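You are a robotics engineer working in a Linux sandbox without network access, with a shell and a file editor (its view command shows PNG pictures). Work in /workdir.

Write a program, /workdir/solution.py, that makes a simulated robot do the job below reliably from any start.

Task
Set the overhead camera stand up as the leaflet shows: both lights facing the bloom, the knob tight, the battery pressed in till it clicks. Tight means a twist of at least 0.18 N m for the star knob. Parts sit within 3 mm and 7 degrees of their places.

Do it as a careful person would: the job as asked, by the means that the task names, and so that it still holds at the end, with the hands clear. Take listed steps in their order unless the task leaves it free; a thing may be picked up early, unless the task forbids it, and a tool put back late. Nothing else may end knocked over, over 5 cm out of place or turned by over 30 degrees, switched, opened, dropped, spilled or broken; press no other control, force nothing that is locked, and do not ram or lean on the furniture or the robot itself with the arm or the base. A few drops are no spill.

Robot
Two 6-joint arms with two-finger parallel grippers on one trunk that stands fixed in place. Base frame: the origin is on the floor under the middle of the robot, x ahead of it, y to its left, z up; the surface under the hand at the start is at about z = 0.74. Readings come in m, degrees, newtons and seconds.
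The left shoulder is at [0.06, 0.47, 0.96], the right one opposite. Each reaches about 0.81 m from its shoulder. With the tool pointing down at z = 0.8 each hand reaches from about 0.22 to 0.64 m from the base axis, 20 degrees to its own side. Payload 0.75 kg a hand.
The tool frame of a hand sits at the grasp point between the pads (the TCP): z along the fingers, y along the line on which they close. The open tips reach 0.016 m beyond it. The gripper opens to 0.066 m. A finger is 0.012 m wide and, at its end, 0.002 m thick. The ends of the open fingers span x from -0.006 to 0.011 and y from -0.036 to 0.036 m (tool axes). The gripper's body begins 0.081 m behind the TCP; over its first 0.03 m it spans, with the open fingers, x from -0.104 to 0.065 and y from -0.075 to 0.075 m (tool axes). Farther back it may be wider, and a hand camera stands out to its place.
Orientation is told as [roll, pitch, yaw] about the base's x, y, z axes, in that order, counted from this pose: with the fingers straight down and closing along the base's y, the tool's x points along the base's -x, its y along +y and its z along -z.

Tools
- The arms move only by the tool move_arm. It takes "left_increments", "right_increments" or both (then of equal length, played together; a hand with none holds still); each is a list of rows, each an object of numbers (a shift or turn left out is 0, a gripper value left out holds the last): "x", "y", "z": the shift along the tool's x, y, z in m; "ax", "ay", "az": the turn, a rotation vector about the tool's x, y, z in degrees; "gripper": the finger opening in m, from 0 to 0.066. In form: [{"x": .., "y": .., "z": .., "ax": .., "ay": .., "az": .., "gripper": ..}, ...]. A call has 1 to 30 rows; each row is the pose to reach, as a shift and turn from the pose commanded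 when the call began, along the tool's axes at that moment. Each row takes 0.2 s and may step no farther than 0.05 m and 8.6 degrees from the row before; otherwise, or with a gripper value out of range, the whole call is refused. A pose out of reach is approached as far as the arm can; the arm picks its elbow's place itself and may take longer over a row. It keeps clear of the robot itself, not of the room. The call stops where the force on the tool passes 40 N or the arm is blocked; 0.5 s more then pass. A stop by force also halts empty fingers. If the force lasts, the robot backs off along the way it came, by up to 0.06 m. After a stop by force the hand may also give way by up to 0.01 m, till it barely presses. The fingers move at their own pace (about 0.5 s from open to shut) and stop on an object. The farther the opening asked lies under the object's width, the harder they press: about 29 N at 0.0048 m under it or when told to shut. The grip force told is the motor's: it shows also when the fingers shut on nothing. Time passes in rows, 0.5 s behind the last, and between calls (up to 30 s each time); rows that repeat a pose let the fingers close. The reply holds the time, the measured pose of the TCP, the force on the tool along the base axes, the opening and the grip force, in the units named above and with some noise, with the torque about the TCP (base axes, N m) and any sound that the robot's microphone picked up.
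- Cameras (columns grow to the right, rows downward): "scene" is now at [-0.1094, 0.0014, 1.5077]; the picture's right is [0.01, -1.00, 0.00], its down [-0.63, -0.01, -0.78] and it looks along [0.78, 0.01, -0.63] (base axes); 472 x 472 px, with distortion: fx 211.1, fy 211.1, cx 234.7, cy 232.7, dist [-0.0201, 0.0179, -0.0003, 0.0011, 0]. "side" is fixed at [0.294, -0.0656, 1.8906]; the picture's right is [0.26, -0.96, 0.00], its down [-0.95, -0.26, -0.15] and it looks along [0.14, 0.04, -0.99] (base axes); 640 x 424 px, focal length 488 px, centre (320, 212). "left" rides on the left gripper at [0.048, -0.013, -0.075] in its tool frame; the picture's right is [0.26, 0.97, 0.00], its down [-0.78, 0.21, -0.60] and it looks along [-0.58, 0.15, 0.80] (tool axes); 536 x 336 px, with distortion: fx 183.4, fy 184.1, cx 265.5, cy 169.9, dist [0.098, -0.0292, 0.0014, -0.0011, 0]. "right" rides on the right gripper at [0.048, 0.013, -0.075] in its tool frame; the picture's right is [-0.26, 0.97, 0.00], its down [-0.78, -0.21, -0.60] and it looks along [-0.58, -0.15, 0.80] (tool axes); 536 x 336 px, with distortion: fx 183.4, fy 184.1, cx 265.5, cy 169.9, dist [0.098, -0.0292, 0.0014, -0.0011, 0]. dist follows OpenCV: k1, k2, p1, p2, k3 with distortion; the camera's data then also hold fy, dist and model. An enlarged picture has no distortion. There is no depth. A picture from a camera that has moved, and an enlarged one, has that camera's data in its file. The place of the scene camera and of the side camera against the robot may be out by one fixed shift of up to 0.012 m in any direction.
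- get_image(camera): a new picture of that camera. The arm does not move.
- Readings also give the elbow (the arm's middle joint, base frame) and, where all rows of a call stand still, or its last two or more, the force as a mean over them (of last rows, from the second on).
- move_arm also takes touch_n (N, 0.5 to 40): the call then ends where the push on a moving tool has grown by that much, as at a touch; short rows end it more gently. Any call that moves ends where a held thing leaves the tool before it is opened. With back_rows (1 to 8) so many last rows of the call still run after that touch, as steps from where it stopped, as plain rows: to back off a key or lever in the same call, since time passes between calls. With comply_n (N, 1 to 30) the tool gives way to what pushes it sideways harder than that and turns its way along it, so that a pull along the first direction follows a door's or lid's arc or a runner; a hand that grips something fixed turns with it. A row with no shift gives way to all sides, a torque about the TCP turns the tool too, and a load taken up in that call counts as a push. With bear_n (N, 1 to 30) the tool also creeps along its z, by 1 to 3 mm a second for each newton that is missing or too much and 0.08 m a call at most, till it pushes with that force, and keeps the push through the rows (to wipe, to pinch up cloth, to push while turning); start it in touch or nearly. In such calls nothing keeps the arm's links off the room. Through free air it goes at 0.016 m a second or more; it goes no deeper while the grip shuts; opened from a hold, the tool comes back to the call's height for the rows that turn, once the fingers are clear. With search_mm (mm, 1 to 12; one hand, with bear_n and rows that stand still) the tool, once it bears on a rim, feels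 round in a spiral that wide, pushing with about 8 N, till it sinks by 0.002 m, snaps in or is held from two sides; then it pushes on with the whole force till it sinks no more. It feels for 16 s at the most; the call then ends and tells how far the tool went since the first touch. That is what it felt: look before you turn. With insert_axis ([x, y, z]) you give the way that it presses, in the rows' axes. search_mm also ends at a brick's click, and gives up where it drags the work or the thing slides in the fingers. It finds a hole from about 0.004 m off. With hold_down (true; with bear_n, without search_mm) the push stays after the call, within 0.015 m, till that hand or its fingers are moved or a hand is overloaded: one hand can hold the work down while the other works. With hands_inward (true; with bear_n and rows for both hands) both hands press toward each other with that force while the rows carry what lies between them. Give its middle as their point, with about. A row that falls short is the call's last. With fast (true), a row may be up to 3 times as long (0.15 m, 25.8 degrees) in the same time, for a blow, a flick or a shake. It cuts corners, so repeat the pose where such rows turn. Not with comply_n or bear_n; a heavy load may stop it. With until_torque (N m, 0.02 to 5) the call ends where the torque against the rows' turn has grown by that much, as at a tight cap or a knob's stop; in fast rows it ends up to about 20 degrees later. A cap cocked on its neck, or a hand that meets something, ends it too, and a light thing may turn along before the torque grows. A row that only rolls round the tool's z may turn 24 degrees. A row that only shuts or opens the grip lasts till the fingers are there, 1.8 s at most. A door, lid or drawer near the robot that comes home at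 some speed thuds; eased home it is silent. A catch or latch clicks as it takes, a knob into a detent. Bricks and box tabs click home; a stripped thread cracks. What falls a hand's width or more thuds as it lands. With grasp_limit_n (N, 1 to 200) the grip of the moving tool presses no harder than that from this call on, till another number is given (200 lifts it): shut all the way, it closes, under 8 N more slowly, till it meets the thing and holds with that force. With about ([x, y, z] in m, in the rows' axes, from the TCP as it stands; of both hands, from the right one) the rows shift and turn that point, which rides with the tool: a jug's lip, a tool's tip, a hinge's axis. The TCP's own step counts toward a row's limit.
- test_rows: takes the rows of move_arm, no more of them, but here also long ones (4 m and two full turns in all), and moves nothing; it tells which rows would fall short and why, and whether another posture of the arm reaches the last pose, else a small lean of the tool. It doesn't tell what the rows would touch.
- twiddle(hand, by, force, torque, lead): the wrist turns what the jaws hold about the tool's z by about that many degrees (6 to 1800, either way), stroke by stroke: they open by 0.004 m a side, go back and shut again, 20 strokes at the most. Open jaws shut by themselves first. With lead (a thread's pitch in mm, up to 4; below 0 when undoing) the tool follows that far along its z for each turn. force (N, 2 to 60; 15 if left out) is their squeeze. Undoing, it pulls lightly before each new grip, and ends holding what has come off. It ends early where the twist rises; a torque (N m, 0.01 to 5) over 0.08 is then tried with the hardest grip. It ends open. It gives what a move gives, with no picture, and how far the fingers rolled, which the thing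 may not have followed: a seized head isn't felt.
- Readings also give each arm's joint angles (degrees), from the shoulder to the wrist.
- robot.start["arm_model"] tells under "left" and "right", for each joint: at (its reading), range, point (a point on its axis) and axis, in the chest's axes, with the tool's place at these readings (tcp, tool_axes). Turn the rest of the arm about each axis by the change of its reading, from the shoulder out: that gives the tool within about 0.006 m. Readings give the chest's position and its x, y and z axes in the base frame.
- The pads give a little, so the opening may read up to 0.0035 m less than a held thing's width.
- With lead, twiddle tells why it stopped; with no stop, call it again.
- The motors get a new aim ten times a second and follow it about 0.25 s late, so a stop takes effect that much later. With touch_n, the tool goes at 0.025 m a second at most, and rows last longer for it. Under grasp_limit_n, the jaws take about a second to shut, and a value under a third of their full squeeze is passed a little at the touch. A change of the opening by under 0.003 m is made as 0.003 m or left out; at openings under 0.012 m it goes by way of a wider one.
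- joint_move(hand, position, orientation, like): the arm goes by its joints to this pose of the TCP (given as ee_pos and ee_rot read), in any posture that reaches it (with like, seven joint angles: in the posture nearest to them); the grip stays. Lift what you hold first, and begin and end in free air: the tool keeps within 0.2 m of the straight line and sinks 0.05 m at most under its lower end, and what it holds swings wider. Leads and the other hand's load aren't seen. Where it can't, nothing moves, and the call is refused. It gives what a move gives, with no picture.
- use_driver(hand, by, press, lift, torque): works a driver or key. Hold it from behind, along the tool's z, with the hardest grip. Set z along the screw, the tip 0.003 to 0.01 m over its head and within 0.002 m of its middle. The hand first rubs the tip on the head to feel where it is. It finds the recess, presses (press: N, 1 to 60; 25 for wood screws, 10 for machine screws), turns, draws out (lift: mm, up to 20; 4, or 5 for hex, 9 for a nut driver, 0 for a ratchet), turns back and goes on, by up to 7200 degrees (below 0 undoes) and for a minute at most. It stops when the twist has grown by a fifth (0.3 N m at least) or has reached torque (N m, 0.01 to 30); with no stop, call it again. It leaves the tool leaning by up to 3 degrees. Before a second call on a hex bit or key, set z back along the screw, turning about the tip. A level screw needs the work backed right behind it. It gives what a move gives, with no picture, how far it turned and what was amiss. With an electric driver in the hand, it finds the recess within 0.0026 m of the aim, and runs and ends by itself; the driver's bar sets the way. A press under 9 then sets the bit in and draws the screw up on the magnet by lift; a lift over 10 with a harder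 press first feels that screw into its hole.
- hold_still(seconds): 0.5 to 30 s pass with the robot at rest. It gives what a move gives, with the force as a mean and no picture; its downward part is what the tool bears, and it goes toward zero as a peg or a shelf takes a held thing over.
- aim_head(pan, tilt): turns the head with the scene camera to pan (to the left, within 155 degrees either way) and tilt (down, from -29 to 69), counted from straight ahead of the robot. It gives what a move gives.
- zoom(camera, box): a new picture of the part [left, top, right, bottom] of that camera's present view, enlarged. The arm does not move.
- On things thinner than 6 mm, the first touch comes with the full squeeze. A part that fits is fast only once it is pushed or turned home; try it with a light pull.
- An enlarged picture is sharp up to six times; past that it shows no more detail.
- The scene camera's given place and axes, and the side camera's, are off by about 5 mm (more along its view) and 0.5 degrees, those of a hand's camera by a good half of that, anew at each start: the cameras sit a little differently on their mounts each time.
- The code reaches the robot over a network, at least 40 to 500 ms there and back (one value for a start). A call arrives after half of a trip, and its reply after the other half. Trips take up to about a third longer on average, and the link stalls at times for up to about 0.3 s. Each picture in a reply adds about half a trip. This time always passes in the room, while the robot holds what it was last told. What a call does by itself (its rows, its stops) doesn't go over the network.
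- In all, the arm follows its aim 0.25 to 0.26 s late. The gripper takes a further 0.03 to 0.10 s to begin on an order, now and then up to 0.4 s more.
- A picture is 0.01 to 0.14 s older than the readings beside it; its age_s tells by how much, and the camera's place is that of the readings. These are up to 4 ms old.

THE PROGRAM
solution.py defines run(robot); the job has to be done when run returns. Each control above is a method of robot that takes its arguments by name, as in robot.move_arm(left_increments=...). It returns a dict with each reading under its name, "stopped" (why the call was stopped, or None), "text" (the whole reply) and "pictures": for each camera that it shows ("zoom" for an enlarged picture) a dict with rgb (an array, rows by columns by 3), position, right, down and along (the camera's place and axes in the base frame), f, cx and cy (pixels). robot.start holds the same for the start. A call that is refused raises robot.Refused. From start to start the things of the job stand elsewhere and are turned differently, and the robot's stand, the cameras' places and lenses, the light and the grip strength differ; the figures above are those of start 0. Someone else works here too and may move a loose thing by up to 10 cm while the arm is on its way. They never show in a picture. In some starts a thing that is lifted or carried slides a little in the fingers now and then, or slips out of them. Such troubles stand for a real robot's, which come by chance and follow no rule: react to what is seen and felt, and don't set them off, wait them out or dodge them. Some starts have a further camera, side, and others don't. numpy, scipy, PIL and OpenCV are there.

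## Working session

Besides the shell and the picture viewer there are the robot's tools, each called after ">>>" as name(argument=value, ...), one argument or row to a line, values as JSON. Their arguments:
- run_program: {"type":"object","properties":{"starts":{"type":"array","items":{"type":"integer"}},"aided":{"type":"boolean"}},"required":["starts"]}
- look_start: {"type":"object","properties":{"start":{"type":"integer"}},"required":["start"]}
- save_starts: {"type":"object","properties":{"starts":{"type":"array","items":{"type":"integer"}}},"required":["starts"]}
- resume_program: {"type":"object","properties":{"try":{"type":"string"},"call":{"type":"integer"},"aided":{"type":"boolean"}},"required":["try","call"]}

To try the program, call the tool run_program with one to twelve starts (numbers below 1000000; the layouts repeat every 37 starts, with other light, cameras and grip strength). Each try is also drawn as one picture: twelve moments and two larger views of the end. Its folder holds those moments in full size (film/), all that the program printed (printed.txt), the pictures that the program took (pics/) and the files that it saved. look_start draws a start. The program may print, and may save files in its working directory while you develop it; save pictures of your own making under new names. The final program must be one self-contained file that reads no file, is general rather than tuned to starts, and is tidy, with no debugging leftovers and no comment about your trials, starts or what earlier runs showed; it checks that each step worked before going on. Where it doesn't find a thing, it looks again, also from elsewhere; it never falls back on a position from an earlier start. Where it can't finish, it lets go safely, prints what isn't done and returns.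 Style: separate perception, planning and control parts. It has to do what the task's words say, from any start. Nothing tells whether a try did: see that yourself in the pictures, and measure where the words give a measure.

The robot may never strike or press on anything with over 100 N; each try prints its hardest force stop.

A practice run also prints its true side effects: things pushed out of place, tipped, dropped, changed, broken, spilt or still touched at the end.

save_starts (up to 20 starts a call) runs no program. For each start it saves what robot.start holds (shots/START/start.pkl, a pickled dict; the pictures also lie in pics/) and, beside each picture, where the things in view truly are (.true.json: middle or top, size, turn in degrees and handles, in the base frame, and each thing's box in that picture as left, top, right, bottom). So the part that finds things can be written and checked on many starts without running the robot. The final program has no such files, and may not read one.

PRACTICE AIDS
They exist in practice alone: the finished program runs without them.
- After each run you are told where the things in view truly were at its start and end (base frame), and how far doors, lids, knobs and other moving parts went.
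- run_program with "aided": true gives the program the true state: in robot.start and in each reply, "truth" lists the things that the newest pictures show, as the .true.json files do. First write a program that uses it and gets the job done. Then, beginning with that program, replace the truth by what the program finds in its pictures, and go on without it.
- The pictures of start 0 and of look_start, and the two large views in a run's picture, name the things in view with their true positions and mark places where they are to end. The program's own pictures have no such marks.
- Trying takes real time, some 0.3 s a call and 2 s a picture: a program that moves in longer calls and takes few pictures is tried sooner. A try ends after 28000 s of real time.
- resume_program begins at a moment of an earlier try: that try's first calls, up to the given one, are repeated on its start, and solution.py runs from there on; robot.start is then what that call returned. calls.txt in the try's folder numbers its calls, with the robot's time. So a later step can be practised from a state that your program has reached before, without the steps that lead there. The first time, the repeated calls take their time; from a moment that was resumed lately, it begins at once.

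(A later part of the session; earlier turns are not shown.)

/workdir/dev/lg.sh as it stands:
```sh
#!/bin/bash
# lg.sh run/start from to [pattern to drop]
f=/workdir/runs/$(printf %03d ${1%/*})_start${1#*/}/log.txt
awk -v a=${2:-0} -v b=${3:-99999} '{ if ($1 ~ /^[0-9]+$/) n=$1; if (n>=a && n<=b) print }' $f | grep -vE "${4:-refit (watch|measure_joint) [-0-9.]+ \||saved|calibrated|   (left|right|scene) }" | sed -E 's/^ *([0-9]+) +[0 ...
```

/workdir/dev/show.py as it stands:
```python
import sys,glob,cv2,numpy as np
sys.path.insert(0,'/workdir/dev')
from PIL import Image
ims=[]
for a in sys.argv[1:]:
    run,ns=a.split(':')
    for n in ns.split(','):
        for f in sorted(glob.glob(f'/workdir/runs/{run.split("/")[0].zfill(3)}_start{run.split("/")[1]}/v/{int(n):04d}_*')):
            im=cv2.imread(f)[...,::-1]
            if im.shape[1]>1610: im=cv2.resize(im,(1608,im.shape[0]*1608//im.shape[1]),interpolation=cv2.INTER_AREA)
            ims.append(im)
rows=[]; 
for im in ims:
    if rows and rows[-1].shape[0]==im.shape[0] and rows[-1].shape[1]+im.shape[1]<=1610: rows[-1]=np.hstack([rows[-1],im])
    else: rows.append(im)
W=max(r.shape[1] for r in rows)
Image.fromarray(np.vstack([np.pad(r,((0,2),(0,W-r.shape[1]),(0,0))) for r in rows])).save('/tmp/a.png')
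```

>>> run_program(
  starts=[22,0,1,2,5,6],
  aided=true,
)

```text
start 22: the program ran to its end; ended at 1996 s after 1210 calls; force stops 0; side effects: none; picture: runs/028_start22/film.png
truly, at the start (base frame, m): camera stand base middle [0.505, -0.02, 0.762], turned 3.0 degrees; turntable plinth middle [0.349, 0.22, 0.768], turned -96.0 degrees; sample bloom middle [0.358, 0.304, 0.769], turned -96.0 degrees; mini panel light middle [0.525, -0.29, 0.791], turned -90.0 degrees; mini panel light middle [0.523, -0.493, 0.748], turned -156.0 degrees; square column middle [0.532, 0.234, 0.845], turned -96.0 degrees; boom arm middle [0.439, 0.404, 0.772], turned 60.0 degrees; counterweight middle [0.599, 0.169, 0.759], turned -48.0 degrees; cube camera middle [0.424, -0.514, 0.763], turned -100.0 degrees; microphone middle [0.336, -0.49, 0.75], turned -102.0 degrees; star knob middle [0.418, 0.299, 0.771], turned 101.0 degrees; camera battery middle [0.279, -0.295, 0.747], turned 19.0 degrees; camera gear board middle [0.455, -0.35, 0.753], turned -90.0 degrees; stand parts board middle [0.457, 0.283, 0.764], turned -96.0 degrees
truly, at the end (base frame, m): camera stand base middle [0.384, -0.003, 0.762], turned -20.0 degrees; turntable plinth middle [0.369, -0.04, 0.76], turned -64.0 degrees; sample bloom middle [0.369, -0.041, 0.781], turned -50.0 degrees; mini panel light middle [0.459, -0.073, 0.799], turned 160.0 degrees; mini panel light middle [0.28, -0.008, 0.799], turned -21.0 degrees; square column middle [0.407, 0.059, 0.837], turned -110.0 degrees; boom arm middle [0.397, 0.035, 0.915], turned -21.0 degrees; counterweight middle [0.426, 0.114, 0.921], turned -146.0 degrees; cube camera middle [0.424, -0.514, 0.763], turned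 -100.0 degrees; microphone middle [0.336, -0.49, 0.75], turned -102.0 degrees; star knob middle [0.407, 0.061, 0.926], turned -130.0 degrees; camera battery middle [0.279, -0.295, 0.747], turned 19.0 degrees; stand parts board middle [0.457, 0.283, 0.764], turned -96.0 degrees; camera gear board middle [0.455, -0.35, 0.753], turned -90.0 degrees

start 0: the program ran to its end; ended at 1872 s after 1069 calls; force stops 0; side effects: none; picture: runs/028_start0/film.png
truly, at the start (base frame, m): camera stand base middle [0.498, 0.038, 0.762], turned 106.0 degrees; turntable plinth middle [0.392, 0.296, 0.768], turned -98.0 degrees; sample bloom middle [0.403, 0.381, 0.769], turned -98.0 degrees; mini panel light middle [0.574, -0.221, 0.791], turned -87.0 degrees; mini panel light middle [0.549, -0.379, 0.766], turned 138.0 degrees; square column middle [0.575, 0.307, 0.845], turned -98.0 degrees; boom arm middle [0.449, 0.462, 0.772], turned 97.0 degrees; counterweight middle [0.476, 0.26, 0.768], turned 136.0 degrees; cube camera middle [0.456, -0.436, 0.763], turned 34.0 degrees; microphone middle [0.368, -0.435, 0.75], turned 82.0 degrees; star knob middle [0.482, 0.365, 0.771], turned -98.0 degrees; camera battery middle [0.508, -0.208, 0.765], turned -107.0 degrees; stand parts board middle [0.501, 0.357, 0.764], turned -98.0 degrees; camera gear board middle [0.507, -0.285, 0.753], turned -87.0 degrees
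truly, at the end (base frame, m): camera stand base middle [0.404, -0.004, 0.762], turned -16.0 degrees; turntable plinth middle [0.394, -0.042, 0.76], turned -72.0 degrees; sample bloom middle [0.394, -0.042, 0.781], turned 151.0 degrees; mini panel light middle [0.485, -0.069, 0.799], turned 164.0 degrees; mini panel light middle [0.302, -0.016, 0.799], turned -16.0 degrees; square column middle [0.422, 0.057, 0.837], turned -16.0 degrees; boom arm middle [0.413, 0.03, 0.914], turned -17.0 degrees; counterweight middle [0.438, 0.11, 0.923], turned 98.0 degrees; cube camera middle [0.391, -0.045, 0.919], turned -17.0 degrees; microphone middle [0.406, 0.005, 0.93], turned 96.0 degrees; star knob middle [0.421, 0.056, 0.926], turned -83.0 degrees; camera battery middle [0.39, -0.046, 0.942], turned 163.0 degrees

start 1: the program ran to its end; ended at 2918 s after 1491 calls; force stops 0; side effects: none; picture: runs/028_start1/film.png
truly, at the start (base frame, m): camera stand base middle [0.565, 0.109, 0.762], turned -138.0 degrees; turntable plinth middle [0.401, 0.351, 0.768], turned -84.0 degrees; sample bloom middle [0.392, 0.436, 0.769], turned -84.0 degrees; mini panel light middle [0.372, -0.155, 0.755], turned -176.0 degrees; mini panel light middle [0.499, -0.403, 0.748], turned 50.0 degrees; square column middle [0.576, 0.404, 0.845], turned -84.0 degrees; boom arm middle [0.436, 0.584, 0.768], turned 159.0 degrees; counterweight middle [0.535, 0.339, 0.768], turned -89.0 degrees; cube camera middle [0.481, -0.146, 0.767], turned -85.0 degrees; microphone middle [0.393, -0.386, 0.75], turned -74.0 degrees; star knob middle [0.499, 0.403, 0.771], turned -121.0 degrees; camera battery middle [0.355, -0.421, 0.747], turned 7.0 degrees; stand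 parts board middle [0.493, 0.436, 0.764], turned -84.0 degrees; camera gear board middle [0.549, -0.197, 0.753], turned -86.0 degrees
truly, at the end (base frame, m): camera stand base middle [0.401, 0.005, 0.762], turned -4.0 degrees; turntable plinth middle [0.398, -0.034, 0.76], turned -33.0 degrees; sample bloom middle [0.398, -0.034, 0.781], turned -102.0 degrees; mini panel light middle [0.304, -0.028, 0.799], turned -4.0 degrees; mini panel light middle [0.492, -0.042, 0.799], turned 176.0 degrees; square column middle [0.405, 0.069, 0.837], turned -94.0 degrees; boom arm middle [0.402, 0.04, 0.914], turned -6.0 degrees; counterweight middle [0.411, 0.122, 0.923], turned -117.0 degrees; cube camera middle [0.395, -0.038, 0.919], turned 175.0 degrees; microphone middle [0.393, -0.386, 0.75], turned -74.0 degrees; star knob middle [0.405, 0.067, 0.926], turned -77.0 degrees; camera battery middle [0.395, -0.038, 0.942], turned 175.0 degrees; camera gear board middle [0.551, -0.212, 0.753], turned -86.0 degrees; camera stand leaflet middle [0.882, -0.156, 0.873], turned -91.0 degrees; blue linen napkin middle [0.677, -0.51, 0.76], its own corners [[0.664, -0.512, 0.741], [0.605, -0.566, 0.741], [0.694, -0.542, 0.787], [0.793, -0.487, 0.741]], 16% lying open

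start 2: the program ran to its end; ended at 1543 s after 888 calls; force stops 0; side effects: none; picture: runs/028_start2/film.png
truly, at the start (base frame, m): camera stand base middle [0.484, 0.099, 0.762], turned 172.0 degrees; turntable plinth middle [0.303, 0.358, 0.768], turned -89.0 degrees; sample bloom middle [0.302, 0.443, 0.769], turned -89.0 degrees; mini panel light middle [0.368, -0.44, 0.748], turned -42.0 degrees; mini panel light middle [0.475, -0.31, 0.791], turned -90.0 degrees; square column middle [0.482, 0.395, 0.845], turned -89.0 degrees; boom arm middle [0.398, 0.514, 0.772], turned -89.0 degrees; counterweight middle [0.37, 0.324, 0.768], turned -166.0 degrees; cube camera middle [0.34, -0.195, 0.767], turned -90.0 degrees; microphone middle [0.409, -0.419, 0.751], turned 33.0 degrees; star knob middle [0.466, 0.334, 0.771], turned 149.0 degrees; camera battery middle [0.298, -0.169, 0.765], turned -109.0 degrees; camera gear board middle [0.405, -0.25, 0.753], turned -90.0 degrees; stand parts board middle [0.402, 0.434, 0.764], turned -89.0 degrees
truly, at the end (base frame, m): camera stand base middle [0.367, 0.025, 0.762], turned -23.0 degrees; turntable plinth middle [0.351, -0.012, 0.76], turned -28.0 degrees; sample bloom middle [0.35, -0.012, 0.781], turned -62.0 degrees; mini panel light middle [0.264, 0.026, 0.799], turned -24.0 degrees; mini panel light middle [0.438, -0.049, 0.799], turned 156.0 degrees; square column middle [0.393, 0.085, 0.837], turned 67.0 degrees; boom arm middle [0.383, 0.062, 0.915], turned -24.0 degrees; counterweight middle [0.416, 0.139, 0.921], turned 123.0 degrees; cube camera middle [0.34, -0.195, 0.767], turned -90.0 degrees; star knob middle [0.394, 0.087, 0.926], turned -149.0 degrees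; camera battery middle [0.298, -0.169, 0.765], turned -109.0 degrees; stand parts board middle [0.402, 0.434, 0.764], turned -89.0 degrees; camera gear board middle [0.405, -0.25, 0.753], turned -90.0 degrees

start 5: the program ran to its end; ended at 1799 s after 897 calls; force stops 0; side effects: none; picture: runs/028_start5/film.png
truly, at the start (base frame, m): camera stand base middle [0.444, -0.032, 0.762], turned -22.0 degrees; turntable plinth middle [0.355, 0.215, 0.768], turned -90.0 degrees; sample bloom middle [0.355, 0.3, 0.769], turned -90.0 degrees; mini panel light middle [0.377, -0.466, 0.748], turned 20.0 degrees; mini panel light middle [0.429, -0.553, 0.748], turned 40.0 degrees; square column middle [0.535, 0.25, 0.845], turned -90.0 degrees; boom arm middle [0.452, 0.37, 0.772], turned -90.0 degrees; counterweight middle [0.422, 0.27, 0.768], turned 141.0 degrees; cube camera middle [0.505, -0.482, 0.763], turned -81.0 degrees; microphone middle [0.562, -0.486, 0.75], turned 122.0 degrees; star knob middle [0.413, 0.439, 0.753], turned -9.0 degrees; camera battery middle [0.326, -0.337, 0.765], turned 158.0 degrees; camera gear board middle [0.425, -0.314, 0.753], turned -94.0 degrees; stand parts board middle [0.455, 0.29, 0.764], turned -90.0 degrees
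truly, at the end (base frame, m): camera stand base middle [0.383, -0.006, 0.762], turned -23.0 degrees; turntable plinth middle [0.367, -0.042, 0.76], turned -174.0 degrees; sample bloom middle [0.367, -0.042, 0.781], turned -9.0 degrees; mini panel light middle [0.28, -0.005, 0.799], turned -23.0 degrees; mini panel light middle [0.455, -0.08, 0.799], turned 157.0 degrees; square column middle [0.41, 0.055, 0.837], turned -113.0 degrees; boom arm middle [0.399, 0.031, 0.915], turned -24.0 degrees; counterweight middle [0.433, 0.108, 0.921], turned 71.0 degrees; cube camera middle [0.505, -0.482, 0.763], turned -81.0 degrees; microphone middle [0.562, -0.486, 0.75], turned 122.0 degrees; star knob middle [0.41, 0.056, 0.926], turned 91.0 degrees; camera battery middle [0.326, -0.337, 0.765], turned 158.0 degrees; stand parts board middle [0.455, 0.29, 0.764], turned -90.0 degrees; camera gear board middle [0.425, -0.314, 0.753], turned -94.0 degrees

start 6: the program ran to its end; ended at 1756 s after 898 calls; force stops 0; side effects: none; picture: runs/028_start6/film.png
truly, at the start (base frame, m): camera stand base middle [0.554, 0.052, 0.762], turned 102.0 degrees; turntable plinth middle [0.364, 0.359, 0.768], turned -85.0 degrees; sample bloom middle [0.356, 0.444, 0.769], turned -85.0 degrees; mini panel light middle [0.609, -0.381, 0.748], turned 174.0 degrees; mini panel light middle [0.335, -0.164, 0.766], turned 110.0 degrees; square column middle [0.54, 0.41, 0.845], turned -85.0 degrees; boom arm middle [0.374, 0.573, 0.768], turned 119.0 degrees; counterweight middle [0.632, 0.344, 0.757], turned -91.0 degrees; cube camera middle [0.306, -0.29, 0.763], turned 16.0 degrees; microphone middle [0.43, -0.376, 0.75], turned 82.0 degrees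; star knob middle [0.493, 0.344, 0.771], turned 64.0 degrees; camera battery middle [0.304, -0.356, 0.747], turned 125.0 degrees; camera gear board middle [0.467, -0.225, 0.753], turned -88.0 degrees; stand parts board middle [0.457, 0.443, 0.764], turned -85.0 degrees
truly, at the end (base frame, m): camera stand base middle [0.391, 0.022, 0.762], turned -29.0 degrees; turntable plinth middle [0.371, -0.012, 0.76], turned 116.0 degrees; sample bloom middle [0.371, -0.012, 0.781], turned 118.0 degrees; mini panel light middle [0.289, 0.034, 0.799], turned -29.0 degrees; mini panel light middle [0.455, -0.059, 0.799], turned 151.0 degrees; square column middle [0.422, 0.078, 0.837], turned -119.0 degrees; boom arm middle [0.408, 0.053, 0.914], turned -29.0 degrees; counterweight middle [0.449, 0.126, 0.923], turned -98.0 degrees; cube camera middle [0.369, -0.014, 0.919], turned -30.0 degrees; microphone middle [0.395, 0.031, 0.93], turned 82.0 degrees; star knob middle [0.421, 0.076, 0.926], turned 159.0 degrees; camera battery middle [0.369, -0.014, 0.942], turned -30.0 degrees
```

```bash
cd /workdir; cat > dev/sum.sh <<'EOF'
#!/bin/bash
# sum.sh run : one line per start with the call at which each step was saved, then the setbacks
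for d in /workdir/runs/$(printf %03d $1)_start*; do
echo "${d##*_}: $(grep '== saved' $d/log.txt | awk '{printf "%s@%s ",$5,$1}') $(tail -1 $d/log.txt | awk '{print $1,$2}')"
grep -A${2:-0} '\*\*\|  !\|Error\|REFUSED' $d/log.txt | grep -v 'torque grew\|^--' | sed -E 's/^ *([0-9]+) +[0-9]+s +/   \1 /' | cut -c1-150
done
EOF
chmod +x dev/sum.sh; dev/sum.sh 28
```

```text
start0: base@214 s0@257 s1@450 s2@515 s3@574 s4@634 s5@682 s6@792 s7@900 s8@956 s9@1015 s10@1066  1066 994s
   300 ** Setback: the left hand cannot reach its goal.
   831 ** Setback: the counterweight is not in its place.
   1009 ! heard: snap
start1: base@239 s0@288 s1@570 s2@669 s3@738 s4@790 s5@963 s6@1074 s7@1118 s8@1398  1491 1487s
   359 ** Setback: the left hand cannot reach its goal.
   502 ** Setback: the bloom is not in its place.
   1321 ** Setback: the camera does not go in.
   1439 ! heard: snap
   1445 ** Setback: the battery is not in its place.
   1470 ** Setback: the battery is not where it was.
   1491 ** Setback: the battery is not where it was.
start2: base@200 s0@251 s1@307 s2@361 s3@464 s4@525 s5@603 s6@713  888 854s
   374 ** Setback: the light is not where it was.
   540 ! stopped in row 6 (left hand): the held thing left the tool; the commanded pose is now the measured one
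   541 ** Setback: the left arm stopped in row 6 (left hand): the held thing left the tool; the commanded pose is now the measured one.
   760 ** Setback: the counterweight is not in its place.
   822 ** Setback: the counterweight is not in its place.
   888 ** Setback: the counterweight is not in its place.
start22: base@120 s0@169 s1@379 s2@432 s3@505 s4@558 s5@698 s6@858  1210 1078s
   258 ** Setback: the left hand cannot reach its goal.
   1089 ** Setback: the counterweight does not go in.
   1151 ** Setback: the counterweight is not in its place.
   1210 ** Setback: the counterweight is not in its place.
start5: base@132 s0@180 s1@299 s2@424 s3@489 s4@555 s5@599 s6@711  897 940s
   771 ** Setback: the counterweight is not in its place.
   834 ** Setback: the counterweight is not in its place.
   897 ** Setback: the counterweight is not in its place.
start6: base@172 s0@219 s1@262 s2@310 s3@390 s4@450 s5@502 s6@608 s7@657 s8@767 s9@844 s10@895  895 939s
   838 ! heard: snap
```

```bash
cd /workdir && dev/lg.sh 28/5 711 775 'saved|watch' | cut -c1-220; dev/lg.sh 28/22 900 1090 'saved|refit' | cut -c1-120; python3 dev/show.py 28/5:$(ls runs/028_start5/v | grep counterw | sed 's/_.*//' | awk '$1>735 && $1<=771{printf "%d,",$1}' | sed 's/,$//')
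```

```text
711 == step counterweight
717 find counterweight 1.51 s0.95 moved [-3.8 -0.5 0.1] 1.1s [err [-0.9 2.0 0.6] tilt 0/0]
717 plan counterweight left cost 3.0 last True w36 tip [0.0 0.0 5.] tilts 0>2 open 50,50 to [431.4 104.9 914.] st 2 chk 18 0.2s
727 hold counterweight gap 36.4/36 [-1.1 0.4 0.2 -0.1 -0.0 -0.2]
730 refit measure_load 1.14 | counterweight s0.84 n172 d[1.5 0.7 -0.1 -0.3 -0.2 0.] [err [-2.0 2.1 1.7] tilt 0/0]
730 plan counterweight held left cost 3.0 last True w36 tip [0.6 -1.5 5.1] tilts 0>2 open 0,50 to [431.4 104.9 914.] st 2 chk 3 0.0s
737 refit measure_joint 0.70 | counterweight s0.88 n457 d[0.2 -0.1 -0.2 0.2 -0.6 0.] | boom s0.78 n684 d[-0.5 1.3 1.1 -0.4 0.5 -0.5] [err [-0.9 2.6 2.6] tilt 2/2]
737 joint counterweight [-0.0 -1.7 38.5] [0.9 -1.2 -0.] entry 16 gap 36.4
741 refit measure_joint 0.83 | counterweight s0.89 n265 d[-0.1 0.0 -0.1 0.2 0.2 -0.] | boom s0.89 n339 d[-0.3 -0.0 0.5 -0.0 0.1 -0.] [err [-0.2 3.0 2.2] tilt 1/1]
741 joint counterweight [-0.9 1.3 18.6] [0.4 0.3 0.] entry 16 gap 36.4
750 refit measure_joint 0.76 | counterweight s0.87 n260 d[-0.2 0.1 0.5 0.2 0.0 -0.] | boom s0.74 n333 d[1.0 -0.5 0.8 -0.7 0.3 0.6] [err [-0.3 2.6 2.] tilt 1/1]
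750 joint counterweight [-1.5 1.6 14.7] [0.7 -0.3 0.] entry 16 gap 36.4
764 refit measure_joint 0.79 | counterweight s0.88 n249 d[0.2 -0.2 -0.6 0.0 -0.3 0.] | boom s0.85 n329 d[-2.3 2.1 -0.3 0.4 0.2 -0.1] [err [0.2 3.0 2.2] tilt 1/2]
764 joint counterweight [-0.8 1.2 1.9] [0.6 0.5 0.] entry 16 gap 36.4
771 refit measure_joint 0.35 | counterweight s0.88 n254 d[3.8 2.7 -2.2 -0.9 -0.8 0.1] | boom s0.62 n348 d[0.5 -0.0 2.4 -0.6 0.3 0.1] [err [0.2 2.5 1.6] tilt 1/1]
771 joint counterweight [2.3 4.0 -3.1] [-0.3 -1.2 0.] entry 16 gap 50.4
771 ** Setback: the counterweight is not in its place.
910 joint counterweight [-1.4 4.1 15.5] [0.2 0.1 -0.] entry 16 gap 33.8
924 joint counterweight [-0.2 3.6 16.1] [0.6 -0.3 -0.] entry 16 gap 33.8
930 joint counterweight [-0.6 4.4 16.1] [-0.2 -0.0 0.] entry 16 gap 33.8
936 joint counterweight [-0.2 2.5 20.9] [0.4 -0.1 -0.] entry 16 gap 33.8
964 joint counterweight [-0.8 3.8 16.] [-0.8 0.3 0.] entry 16 gap 33.8
980 joint counterweight [-0.3 6.0 15.9] [-0.5 0.2 0.] entry 16 gap 33.8
987 joint counterweight [0.2 3.9 16.] [-0.2 0.1 0.] entry 16 gap 33.8
993 joint counterweight [1.3 6.7 24.7] [0.1 -0.8 0.] entry 16 gap 33.8
1005 joint counterweight [-1.4 3.0 16.1] [0.5 0.1 -0.] entry 16 gap 33.8
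1017 joint counterweight [-1.2 2.7 16.1] [0.1 0.2 -0.] entry 16 gap 33.8
1041 joint counterweight [0.8 5.3 16.1] [-0.3 -0.1 0.] entry 16 gap 33.8
1047 joint counterweight [-0.0 1.0 23.8] [-0.1 -0.6 0.] entry 16 gap 33.8
1056 joint counterweight [-1.5 3.9 16.] [-0.3 -0.2 0.] entry 16 gap 33.8
1080 joint counterweight [0.6 4.2 16.] [-0.3 0.3 -0.] entry 16 gap 33.8
1088 joint counterweight [-0.2 6.2 16.] [-0.2 0.1 0.] entry 16 gap 33.8
1089 ** Setback: the counterweight does not go in.
1089 plan counterweight held left cost 4.3 last True w34 tip [1.0 -4.2 13.] tilts 53>52 open 0,48 to [555.0 450.0 760.] 
```

View /tmp/a.png

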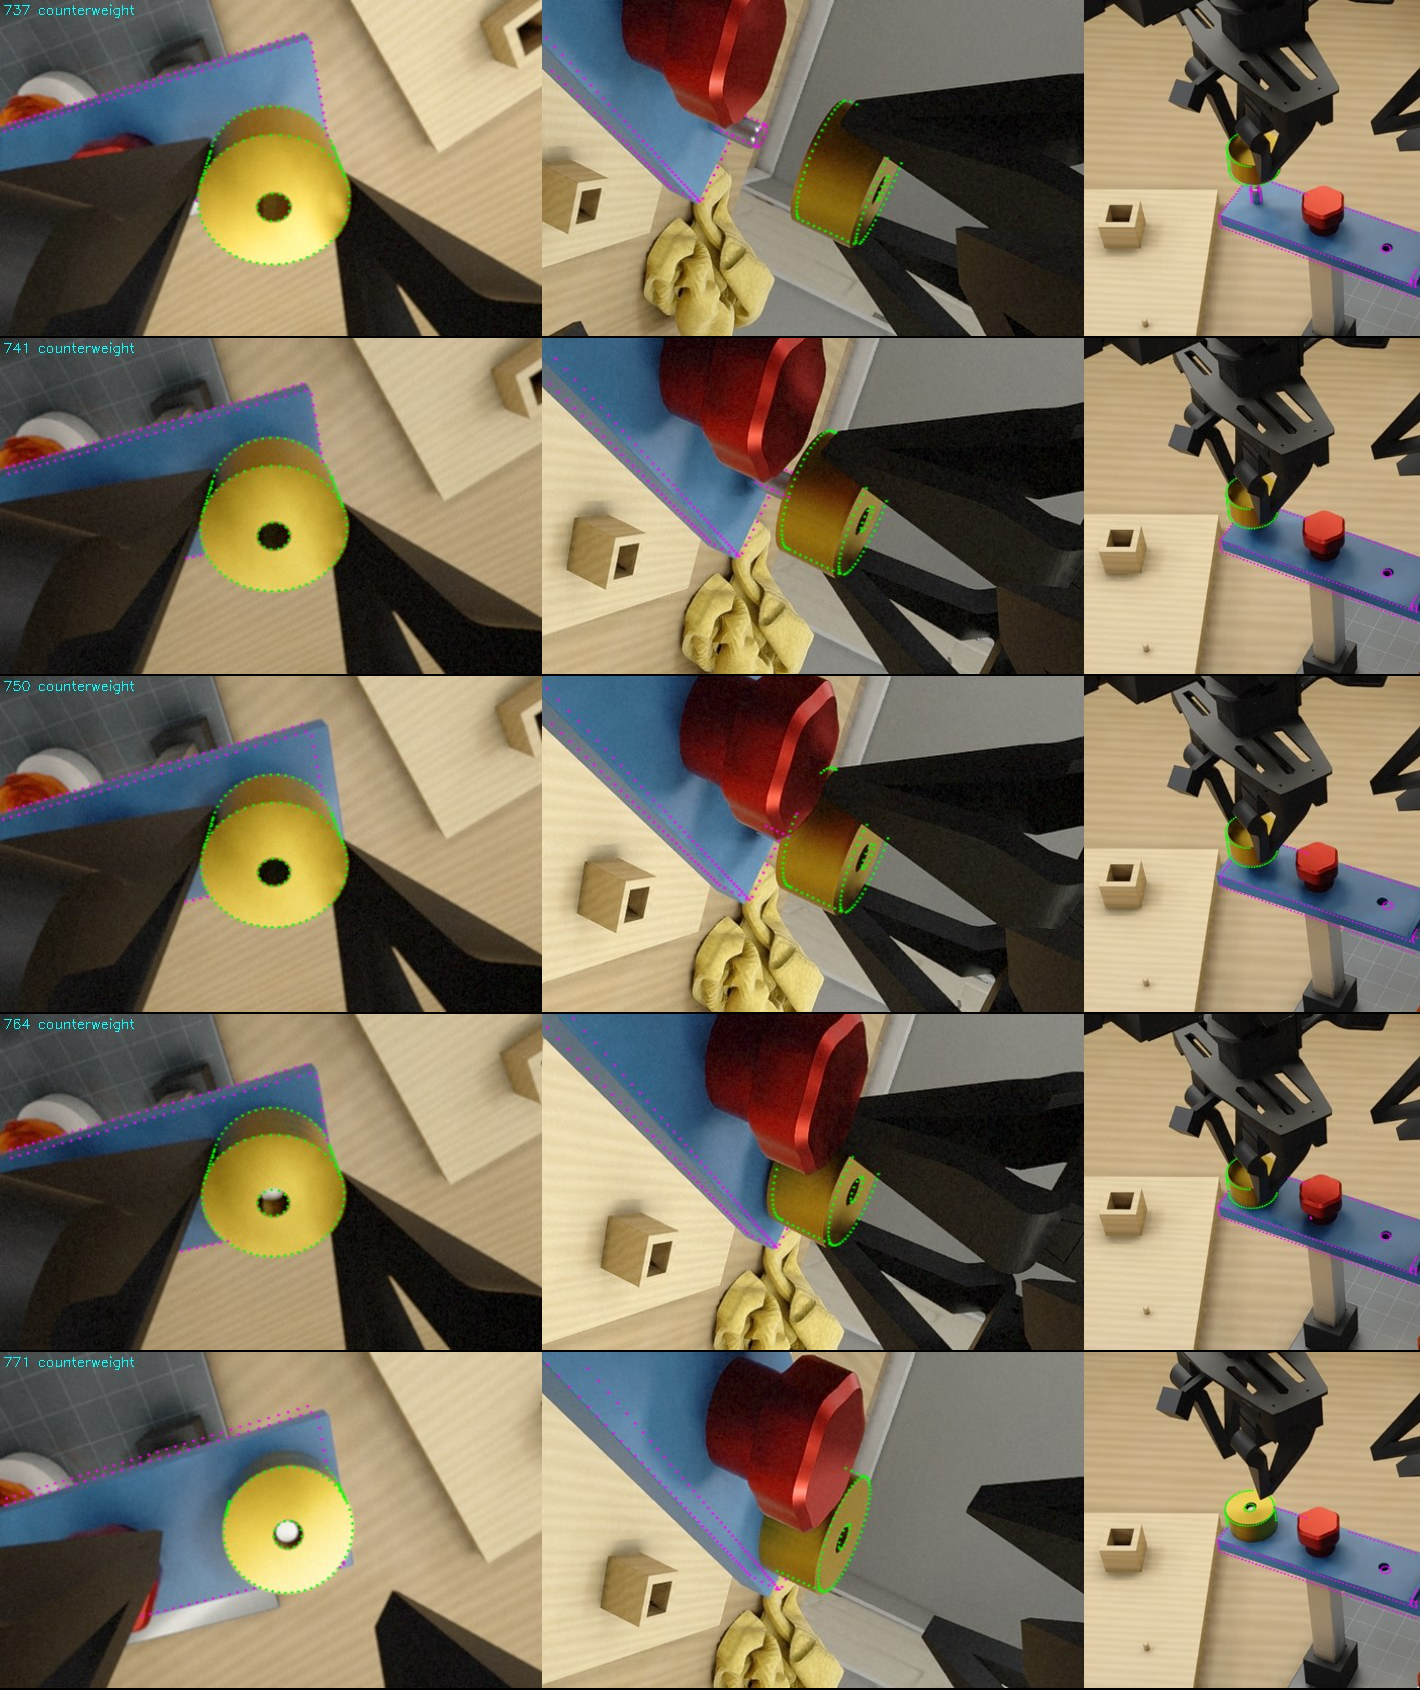

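```bash
cd /workdir && sed -n '/^class EdgeMatch/,$p' src/d_vision.py
```

```text
class EdgeMatch:
    """The visible edges of a shape in one view, each with the steps in colour found across it within some reach."""

    def __init__(self, view, shape, pose, others, reach):
        self.view = view
        points, tangents = shape.edges(apply(inv(pose), view.eye))
        world = apply(pose, points)
        pixels = view.project(world)
        along = view.project(world + tangents @ pose[:3, :3].T * 1e-4) - pixels
        depth = view.local(world)[:, 2]
        keep = view.inside(pixels, 3) & (depth > 0.02) & (norm(along, axis=1) * depth > 0.25e-4 * view.f)
        keep[keep] = ~view.hidden(world[keep], [(shape, pose)] + list(others))
        self.points, self.pixels, along = points[keep], pixels[keep], unit(along[keep])
        self.across = along @ [[0, 1], [-1, 0]]
        self.steps, self.strengths = np.zeros((2, len(self.points), 1))
        self.leeway = np.zeros(len(self.points))
        if len(self.points) and shape.ragged:
            solids = [shape.solids[i] for i in np.argmin([solid.distance(self.points) for solid in shape.solids], axis=0)]
            inward = view.project(apply(pose, np.array([solid.middle for solid in solids]))) - self.pixels
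            self.across *= np.where((inward * self.across).sum(1, keepdims=True) < 0, -1, 1)
            self.leeway = np.array([shape.ragged[solid.colour] for solid in solids]) * view.f / depth[keep]
            stencil = cv2.GaussianBlur(np.max([view.palette[colour] for colour in shape.ragged], axis=0), (0, 0), 0.8)
            self._choose(30 * np.maximum(self._changes(stencil, along, reach + 2.5 * self.leeway.max()), 0))
        elif len(self.points):
            change = self._changes(view.smooth, along, reach)
            grey = change.mean(2)
            self._choose(np.sqrt(grey ** 2 + 3 * ((change - grey[..., None]) ** 2).sum(2)))

    def _changes(self, image, along, reach):
        """How the image changes, pixel by pixel, across each edge point."""
        places, profile = np.arange(-np.ceil(reach) - 2, np.ceil(reach) + 3), 0
        for side in (-2, 0, 2):
            grid = (self.pixels + side * along)[:, None] + places[:, None] * self.across[:, None]
            profile = profile + cv2.remap(image, grid.astype(np.float32), None, cv2.INTER_LINEAR, borderMode=cv2.BORDER_REPLICATE) / 3
        return (profile[:, 2:] - profile[:, :-2]) / 2

    def _choose(self, slope, candidates=4):
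        left, mid, right = slope[:, :-2], slope[:, 1:-1], slope[:, 2:]
        peaks = np.where((mid > left) & (mid >= right), mid, 0)
        fine = np.arange(mid.shape[1]) - mid.shape[1] // 2 + np.clip((right - left) / (2 * np.maximum(2 * mid - left - right, 1e-6)), -0.5, 0.5)
        best = np.argsort(-peaks, axis=1)[:, :candidates]
        self.steps = np.take_along_axis(fine, best, 1)
        self.strengths = np.clip((np.take_along_axis(peaks, best, 1) - 1.2) / 5, 0, 1)

    def residuals(self, pose, width):
        """Distances in pixels to the likeliest step for each edge point, and how far each is to be trusted."""
        now = ((self.view.project(apply(pose, self.points)) - self.pixels) * self.across).sum(1)
        errors = self.steps - now[:, None]
        trust = self.strengths * np.exp(-0.5 * (errors / (width + self.leeway[:, None])) ** 2)
        best = trust.argmax(1)[:, None]
        return np.take_along_axis(errors, best, 1)[:, 0], np.take_along_axis(trust, best, 1)[:, 0]

    def jacobian(self, pose, pivot):
        """How the edge points move across their edges as the shape is shifted, and turned about the pivot."""
        world = apply(pose, self.points)
        p = self.view.local(world)
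        gradient = np.c_[self.across, -(self.across * p[:, :2]).sum(1) / p[:, 2]] * self.view.f / p[:, 2:]
        gradient = gradient @ self.view.pose[:3, :3].T
        return np.c_[gradient, np.cross(world - pivot, gradient)]


def spread(shift, turn):
    """The information matrix of a pose known to within these standard deviations."""
    return np.diag(1 / np.r_[np.broadcast_to(shift, 3), np.broadcast_to(turn, 3)] ** 2)


def shifted_to(information, lever):
    """The information on a pose, restated for turns about a point that lies off the old pivot by minus the lever."""
    change = np.eye(6)
    change[:3, 3:] = np.cross(lever, np.eye(3))
    return change.T @ information @ change


@dataclass
class Fit:
    """A shape at a pose. Before fitting, information tells how well that is known; after it, what the edges told."""
    shape: Shape
    pose: np.ndarray
    information: np.ndarray = field(default_factory=lambda: spread(20 * MM, 20 * DEG))
    support: float = 0.0        # the share of its visible edges that were found
    count: int = 0


def guess(thing, shift, turn, about=None, axes=np.eye(3)):
    """A thing at its present pose, which may be off by so much along the axes and about a point, by default its middle."""
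    change = block_diag(axes, axes)
    lever = (thing.middle if about is None else about) - thing.pose[:3, 3]
    return Fit(thing.shape, thing.pose, shifted_to(change @ spread(shift, turn) @ change.T, lever))


def fit_edges(views, guesses, others=(), widths=(6, 3, 1.5), focus=None):
    """Pulls shapes onto the edges in the views, each of which may shift by its doubt; edges near a focus count most."""
    views, poses, count = [copy.copy(view) for view in views], [entry.pose for entry in guesses], len(guesses)
    pivot = apply(poses[0], guesses[0].shape.middle) if focus is None else focus
    priors = [entry.information for entry in guesses]
    priors += [spread(1.2 * MM, 0.3 * DEG) / (view.doubt ** 2 + 1e-6) for view in views]
    prior, drift = block_diag(*priors), np.zeros((len(priors), 6))
    for width in widths:
        bodies = [(entry.shape, pose) for entry, pose in zip(guesses, poses)]
        matches = [(i, count + j, EdgeMatch(view, *body, bodies[:i] + bodies[i + 1:] + list(others), 2.5 * width))
                   for i, body in enumerate(bodies) for j, view in enumerate(views)]
        matches = [entry for entry in matches if len(entry[2].points)]
        for _ in range(4):
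            information, pull, trusts = np.zeros_like(prior), -prior @ drift.ravel(), [[] for _ in guesses]
            for i, j, match in matches:
                errors, trust = match.residuals(poses[i], width)
                trusts[i].extend(trust)
                if focus is not None:
                    trust = trust / (1 + (norm(apply(poses[i], match.points) - focus, axis=1) / 0.04) ** 2)
                J = np.hstack([match.jacobian(poses[i], poses[i][:3, 3]), -match.jacobian(poses[i], pivot)])
                weighted, index = J.T * trust / (1 + width + 2 * match.leeway) ** 2, np.r_[6 * i:6 * i + 6, 6 * j:6 * j + 6]
                information[np.ix_(index, index)] += weighted @ J
                pull[index] += weighted @ errors
            steps = np.linalg.solve(information + prior, pull).reshape(-1, 6)
            drift += steps
            poses = [nudged(pose, step) for pose, step in zip(poses, steps)]
            for view, step in zip(views, steps[count:]):
                view.pose = frame(rot(step[3:]), pivot + step[:3]) @ moved(view.pose, -pivot)
    return [Fit(entry.shape, pose, information[6 * i:6 * i + 6, 6 * i:6 * i + 6], sum(trust) / max(len(trust), 1), len(trust))
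            for i, (entry, pose, trust) in enumerate(zip(guesses, poses, trusts))]


def caught(view, shape, pose, reach=9 * DEG):
    """The view, turned about its eye so that a shape falls on the strongest edges within reach of where it should be."""
    slopes = [cv2.Sobel(view.smooth, -1, *axis) / 8 for axis in ((1, 0), (0, 1))]
    layers = np.array([cv2.GaussianBlur(np.minimum(norm(slopes[0] * np.cos(a) + slopes[1] * np.sin(a), axis=2), 10)
                                        .astype(np.float32), (0, 0), 2) for a in np.arange(8) * np.pi / 8])
    layers = np.pad(layers - layers.mean(0), ((0, 0), (1, 1), (1, 1)))
    steps = np.arange(-reach * view.f, reach * view.f, 3)
    shifts, found = np.array(list(itertools.product(steps, steps))), []
    for roll in np.arange(-6, 7, 2) * DEG:
        trial = copy.copy(view)
        trial.pose = frame(rot(roll * unit(pose[:3, 3] - view.eye)) @ view.pose[:3, :3], view.eye)
        match = EdgeMatch(trial, shape, pose, (), 1)
        if len(match.points):
            layer = np.round(np.arctan2(match.across[:, 1], match.across[:, 0]) * 8 / np.pi).astype(int) % 8
            pixels = np.clip(match.pixels + shifts[:, None] + 1.5, 0, view.size + 1).astype(int)
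            scores = layers[layer, pixels[..., 1], pixels[..., 0]].mean(1)
            middle = match.pixels.mean(0)
            turn = swing(trial.ray(middle + shifts[scores.argmax()]), trial.ray(middle))
            trial.pose = frame(turn @ trial.pose[:3, :3], view.eye)
            found.append((scores.max(), trial))
    return max(found, key=lambda entry: entry[0], default=(0, view))[1]
```

```bash
cd /workdir && dev/lg.sh 28/0 257 452 'saved|watch|refit measure_j' | cut -c1-170;  dev/lg.sh 28/22 169 380 'saved|watch|refit measure_j' | cut -c1-170; dev/lg.sh 28/1 1118 1400 'saved|refit measure_j' | cut -c1-150
```

```text
257 joint plinth [-0.7 -1.0 -0.] [0.2 -0.3 0.] entry 6 gap 65.9
257 == step bloom
267 find boom 0.88 s0.94 moved [-3.0 -6.0 -2.1] 1.2s [err [-1.0 3.9 0.] tilt 0/0]
267 find bloom 1.69 s0.88 moved [-4.4 -5.8 1.6] 1.2s [err [-0.7 3.5 1.6] tilt 0/0]
267 plan bloom left cost 3.2 last True w44 tip [0.0 1.6 30.2] tilts 15>15 open 58,58 to [395.7 -38.9 758.9] st 2 chk 2 0.0s
274 hold bloom gap 43.2/44 [-0.3 -0.3 -1.0 0.0 -0.1 0.5]
277 refit measure_load 1.20 | bloom s0.83 n144 d[-0.4 -0.1 0.1 -0.8 0.1 0.1] [err [-0.4 3.8 2.5] tilt 3/0]
277 plan bloom held left cost 3.0 last True w43 tip [-0.4 1.5 30.] tilts 17>14 open 0,57 to [395.7 -38.9 758.9] st 2 chk 2 0.0s
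284 joint bloom [0.7 -3.1 34.5] [-0.5 -0.1 -0.] entry 13 gap 43.2
289 joint bloom [-2.7 0.7 15.3] [0.5 0.1 0.] entry 13 gap 43.2
300 joint bloom [5.3 -3.8 7.9] [-13.5 -8.2 -0.1] entry 13 gap 42.6
300 ** Setback: the left hand cannot reach its goal.
300 plan bloom held left cost 3.8 last True w43 tip [-0.1 -4.2 27.6] tilts 13>49 open 0,57 to [564.2 554.1 741.] st 209 chk 100 1.4s
304 refit measure_load 0.79 | bloom s0.81 n147 d[-2.3 2.4 -0.5 3.4 2.3 -0.9] [err [-1.3 4.9 1.4] tilt 47/44]
327 survey front 0.302 wall -0.68 base [407.5 0.4] -16 [] 1s
327 == step bloom
334 find bloom 1.35 s0.85 moved [-1.1 0.3 0.4] 0.9s [err [-2.1 5.3 0.1] tilt 53/53]
334 plan bloom left cost 3.3 last True w44 tip [0.0 2.3 30.5] tilts 32>22 open 58,58 to [395.8 -38.7 758.6] st 2 chk 2 0.0s
343 hold bloom gap 44.5/44 [2.7 -0.1 2.0 0.0 -0.7 0.]
346 refit measure_load 0.91 | bloom s0.80 n158 d[0.7 0.3 -0.8 -0.1 -0.0 0.2] [err [-2.6 5.0 4.1] tilt 53/53]
346 plan bloom held left cost 3.1 last True w44 tip [-0.5 1.6 31.1] tilts 32>22 open 0,58 to [395.8 -38.7 758.6] st 2 chk 2 0.0s
354 joint bloom [1.0 -2.0 31.9] [-1.0 -1.1 -0.] entry 13 gap 44.5
359 joint bloom [-0.7 -0.7 16.9] [1.6 0.7 0.] entry 13 gap 44.5
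371 joint bloom [-2.2 2.1 1.] [-0.3 -0.1 -0.] entry 13 gap 44.5
385 joint bloom [1.3 -3.0 13.4] [-2.7 0.2 -0.] entry 13 gap 44.5
419 joint bloom [0.1 -0.4 11.9] [-1.1 0.1 -0.] entry 13 gap 44.2
420 route False 1.7s
420 lookout True 2.0s
424 joint bloom [1.1 -2.5 14.7] [-3.3 -2.5 -0.] entry 13 gap 44.2
442 joint bloom [0.1 0.4 1.3] [-1.9 -1.3 -0.] entry 13 gap 44.2
450 joint bloom [0.2 -0.1 1.1] [-0.4 -0.4 -0.] entry 13 gap 58.9
450 == step light
169 joint plinth [0.6 -0.7 0.4] [0.3 -0.2 0.] entry 6 gap 66.0
169 == step bloom
179 find knob 0.90 s0.79 moved [-2.9 -3.6 -0.2] 1.4s [err [-0.8 0.8 1.7] tilt 1/0]
179 find bloom 1.57 s0.70 moved [-3.2 -3.1 1.4] 1.1s [err [-0.9 0.8 1.2] tilt 1/0]
179 plan bloom left cost 3.1 last True w44 tip [0.0 -0.8 30.1] tilts 7>7 open 58,58 to [369.7 -39.4 759.1] st 2 chk 2 0.0s
186 hold bloom gap 44.4/44 [0.1 0.9 -1.4 -0.0 -0.1 -0.2]
189 refit measure_load 1.10 | bloom s0.94 n119 d[-0.8 -0.7 0.7 1.9 -1.6 -0.1] [err [-1.4 0.0 2.9] tilt 4/1]
189 plan bloom held left cost 3.4 last True w44 tip [-0.2 -2.0 29.3] tilts 9>5 open 0,58 to [369.7 -39.4 759.1] st 2 chk 2 0.0s
197 joint bloom [-0.9 -1.4 35.8] [-0.1 0.5 0.] entry 13 gap 44.4
203 joint bloom [-3.3 3.6 15.8] [2.6 0.5 0.] entry 13 gap 44.4
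217 joint bloom [-2.6 2.0 1.9] [-0.2 -0.1 -0.] entry 13 gap 44.4
244 joint bloom [-3.4 2.7 1.] [0.7 0.4 -0.] entry 13 gap 44.2
258 joint bloom [2.5 -2.4 14.] [-8.5 -4.5 -0.] entry 13 gap 43.7
258 ** Setback: the left hand cannot reach its goal.
258 plan bloom held left cost 3.8 last True w44 tip [-0.7 1.9 23.3] tilts 5>46 open 0,58 to [669.2 224.1 741.] st 209 chk 46 1.2s
262 refit measure_load 0.75 | bloom s0.86 n131 d[-1.2 2.4 0.6 0.4 0.2 0.] [err [-2.5 1.8 2.8] tilt 51/48]
282 survey front 0.250 wall -0.74 base [383.2 -0.9] -20 [] 1s
282 == step bloom
288 find bloom 1.46 s0.89 moved [-3.2 -0.1 1.] 0.8s [err [-2.2 1.9 0.7] tilt 50/53]
288 plan bloom left cost 3.4 last True w44 tip [0.0 -1.6 30.2] tilts 35>15 open 58,58 to [369.8 -40.0 758.8] st 2 chk 6 0.1s
295 hold bloom gap 43.2/44 [1.1 -0.1 -0.4 0.2 -0.2 0.3]
298 refit measure_load 0.86 | bloom s0.78 n145 d[1.0 -1.8 1.1 -4.0 -2.6 0.2] [err [-2.7 3.5 1.5] tilt 54/53]
298 plan bloom held left cost 3.1 last True w43 tip [-0.1 -3.1 31.3] tilts 35>20 open 0,57 to [369.8 -40.0 758.8] st 2 chk 2 0.0s
306 joint bloom [-3.0 -1.6 31.3] [-4.6 -0.1 -0.] entry 13 gap 43.2
312 joint bloom [-3.3 1.4 19.6] [4.2 1.1 0.] entry 13 gap 43.2
325 joint bloom [-3.0 1.2 1.7] [-1.3 -0.2 -0.] entry 13 gap 43.2
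333 joint bloom [-2.9 1.0 2.2] [-1.4 -0.3 -0.] entry 13 gap 43.2
341 joint bloom [-1.8 0.0 11.6] [-1.6 -0.5 -0.] entry 13 gap 43.0
347 joint bloom [-0.5 -3.5 17.9] [-5.0 -3.1 -0.] entry 13 gap 43.0
371 joint bloom [-1.9 0.9 1.5] [-2.0 -0.8 -0.] entry 13 gap 42.7
379 joint bloom [0.0 -0.1 0.6] [0.0 -0.3 -0.] entry 13 gap 57.4
379 == step light
1118 joint counterweight [0.2 1.2 -0.2] [-0.3 -0.9 0.] entry 16 gap 47.7
1118 == step camera
1127 find camera 1.21 s0.93 moved [-0.8 -5.4 -0.6] 1.1s [err [-2.1 -3.7 -0.7] tilt 0/0]
1127 plan camera right cost 3.0 last True w52 tip [0.0 0.8 24.1] tilts 8>7 open 66,66 to [395.6 -36.5 901.3] st 2 chk 2 0.0s
1129 refit watch 1.16 | camera s0.87 n255 d[0.4 0.5 0.6 -0.1 -0.2 0.] [err [-1.7 -3.1 -0.] tilt 0/0]
1131 refit watch 1.21 | camera s0.86 n228 d[-0.1 -0.0 0.2 0.0 -0.0 -0.] [err [-1.8 -3.1 0.2] tilt 0/0]
1135 hold camera gap 51.5/52 [-0.2 -0.5 0.5 -0.2 0.1 -0.]
1138 refit measure_load 0.95 | camera s0.84 n405 d[-0.2 0.0 -0.4 0.2 -0.0 0.1] [err [-1.5 -3.4 -0.2] tilt 0/0]
1138 plan camera held right cost 3.0 last True w52 tip [0.0 1.0 24.4] tilts 7>7 open 0,66 to [395.6 -36.5 901.3] st 2 chk 2 0.0s
1147 joint camera [-0.8 -1.6 38.7] [0.2 0.2 0.6] entry 14 gap 51.5
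1151 joint camera [-0.3 -1.1 18.1] [-0.3 0.3 -0.1] entry 14 gap 51.5
1175 joint camera [-0.0 -3.8 0.4] [-1.1 1.2 0.3] entry 14 gap 51.5
1189 joint camera [0.0 -3.4 0.3] [-1.7 0.5 0.4] entry 14 gap 51.5
1212 joint camera [1.2 0.1 13.3] [0.3 0.0 -0.3] entry 14 gap 51.5
1218 joint camera [-1.0 0.4 13.8] [-1.7 0.2 -0.8] entry 14 gap 51.5
1231 joint camera [0.5 0.7 13.4] [-0.3 -0.3 -0.3] entry 14 gap 51.5
1238 joint camera [-0.5 -3.8 -0.] [-0.4 0.2 0.3] entry 14 gap 51.5
1248 joint camera [-0.5 -2.9 -0.] [-0.5 0.4 0.2] entry 14 gap 51.5
1254 joint camera [0.4 -0.3 25.6] [0.7 -0.5 0.2] entry 14 gap 51.5
1261 joint camera [0.4 0.0 13.5] [-0.0 0.3 0.3] entry 14 gap 51.5
1275 joint camera [-0.2 -2.6 6.3] [-0.7 -0.1 -0.9] entry 14 gap 51.5
1283 joint camera [0.6 -3.4 0.3] [-1.2 0.4 0.3] entry 14 gap 51.5
1289 joint camera [-0.1 3.2 26.7] [0.6 -0.6 -0.7] entry 14 gap 51.5
1296 joint camera [-1.6 -3.6 0.2] [-0.9 0.9 0.] entry 14 gap 51.5
1310 joint camera [-1.2 -3.8 0.2] [-1.5 1.0 0.3] entry 14 gap 51.5
1320 joint camera [-0.6 -2.9 -0.] [-0.8 0.4 0.3] entry 14 gap 51.5
1321 ** Setback: the camera does not go in.
1321 plan camera held right cost 3.5 last True w52 tip [0.1 1.1 24.2] tilts 7>7 open 0,66 to [480.0 -495.0 740.] st 1153 chk 2 0.5s
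1324 refit measure_load 0.98 | camera s0.85 n454 d[0.1 -0.0 -0.1 -0.2 -0.4 -0.1] [err [-5.0 -3.0 -0.] tilt 0/0]
1346 survey front 0.302 wall -0.64 base [400.2 2.4] -4 [] 0s
1346 == step camera
1353 find camera 1.20 s0.92 moved [1.4 -0.6 -0.7] 1.2s [err [-4.6 -3.6 -0.7] tilt 0/0]
1353 plan camera right cost 3.1 last True w36 tip [0.0 0.0 24.] tilts 0>0 open 50,50 to [392.0 -35.3 896.7] st 2 chk 2 0.0s
1355 refit watch 1.14 | camera s0.98 n164 d[-0.8 0.2 0.2 -0.3 -0.2 0.2] [err [-5.4 -3.4 -0.6] tilt 0/0]
1357 refit watch 1.13 | camera s0.97 n167 d[0.0 0.0 0.2 -0.0 0.2 0.] [err [-5.4 -3.4 -0.3] tilt 0/0]
1361 hold camera gap 35.5/36 [-0.9 0.2 -1.0 0.2 0.2 -0.]
1364 refit measure_load 0.91 | camera s0.93 n332 d[0.0 0.1 1.0 0.1 -0.4 -0.3] [err [-6.2 -3.3 -0.6] tilt 0/0]
1364 plan camera held right cost 3.3 last True w36 tip [-0.1 0.0 23.] tilts 1>1 open 0,49 to [392.0 -35.3 896.7] st 2 chk 2 0.0s
1372 joint camera [-5.4 0.1 34.5] [0.5 0.0 0.2] entry 14 gap 35.5
1376 joint camera [-1.0 -0.3 17.9] [0.3 0.3 -0.] entry 14 gap 35.5
1390 joint camera [0.3 -0.8 1.] [-1.8 0.7 -0.2] entry 14 gap 35.5
1398 joint camera [0.4 -0.3 0.4] [-0.4 0.4 -0.1] entry 14 gap 49.6
1398 == step battery
```

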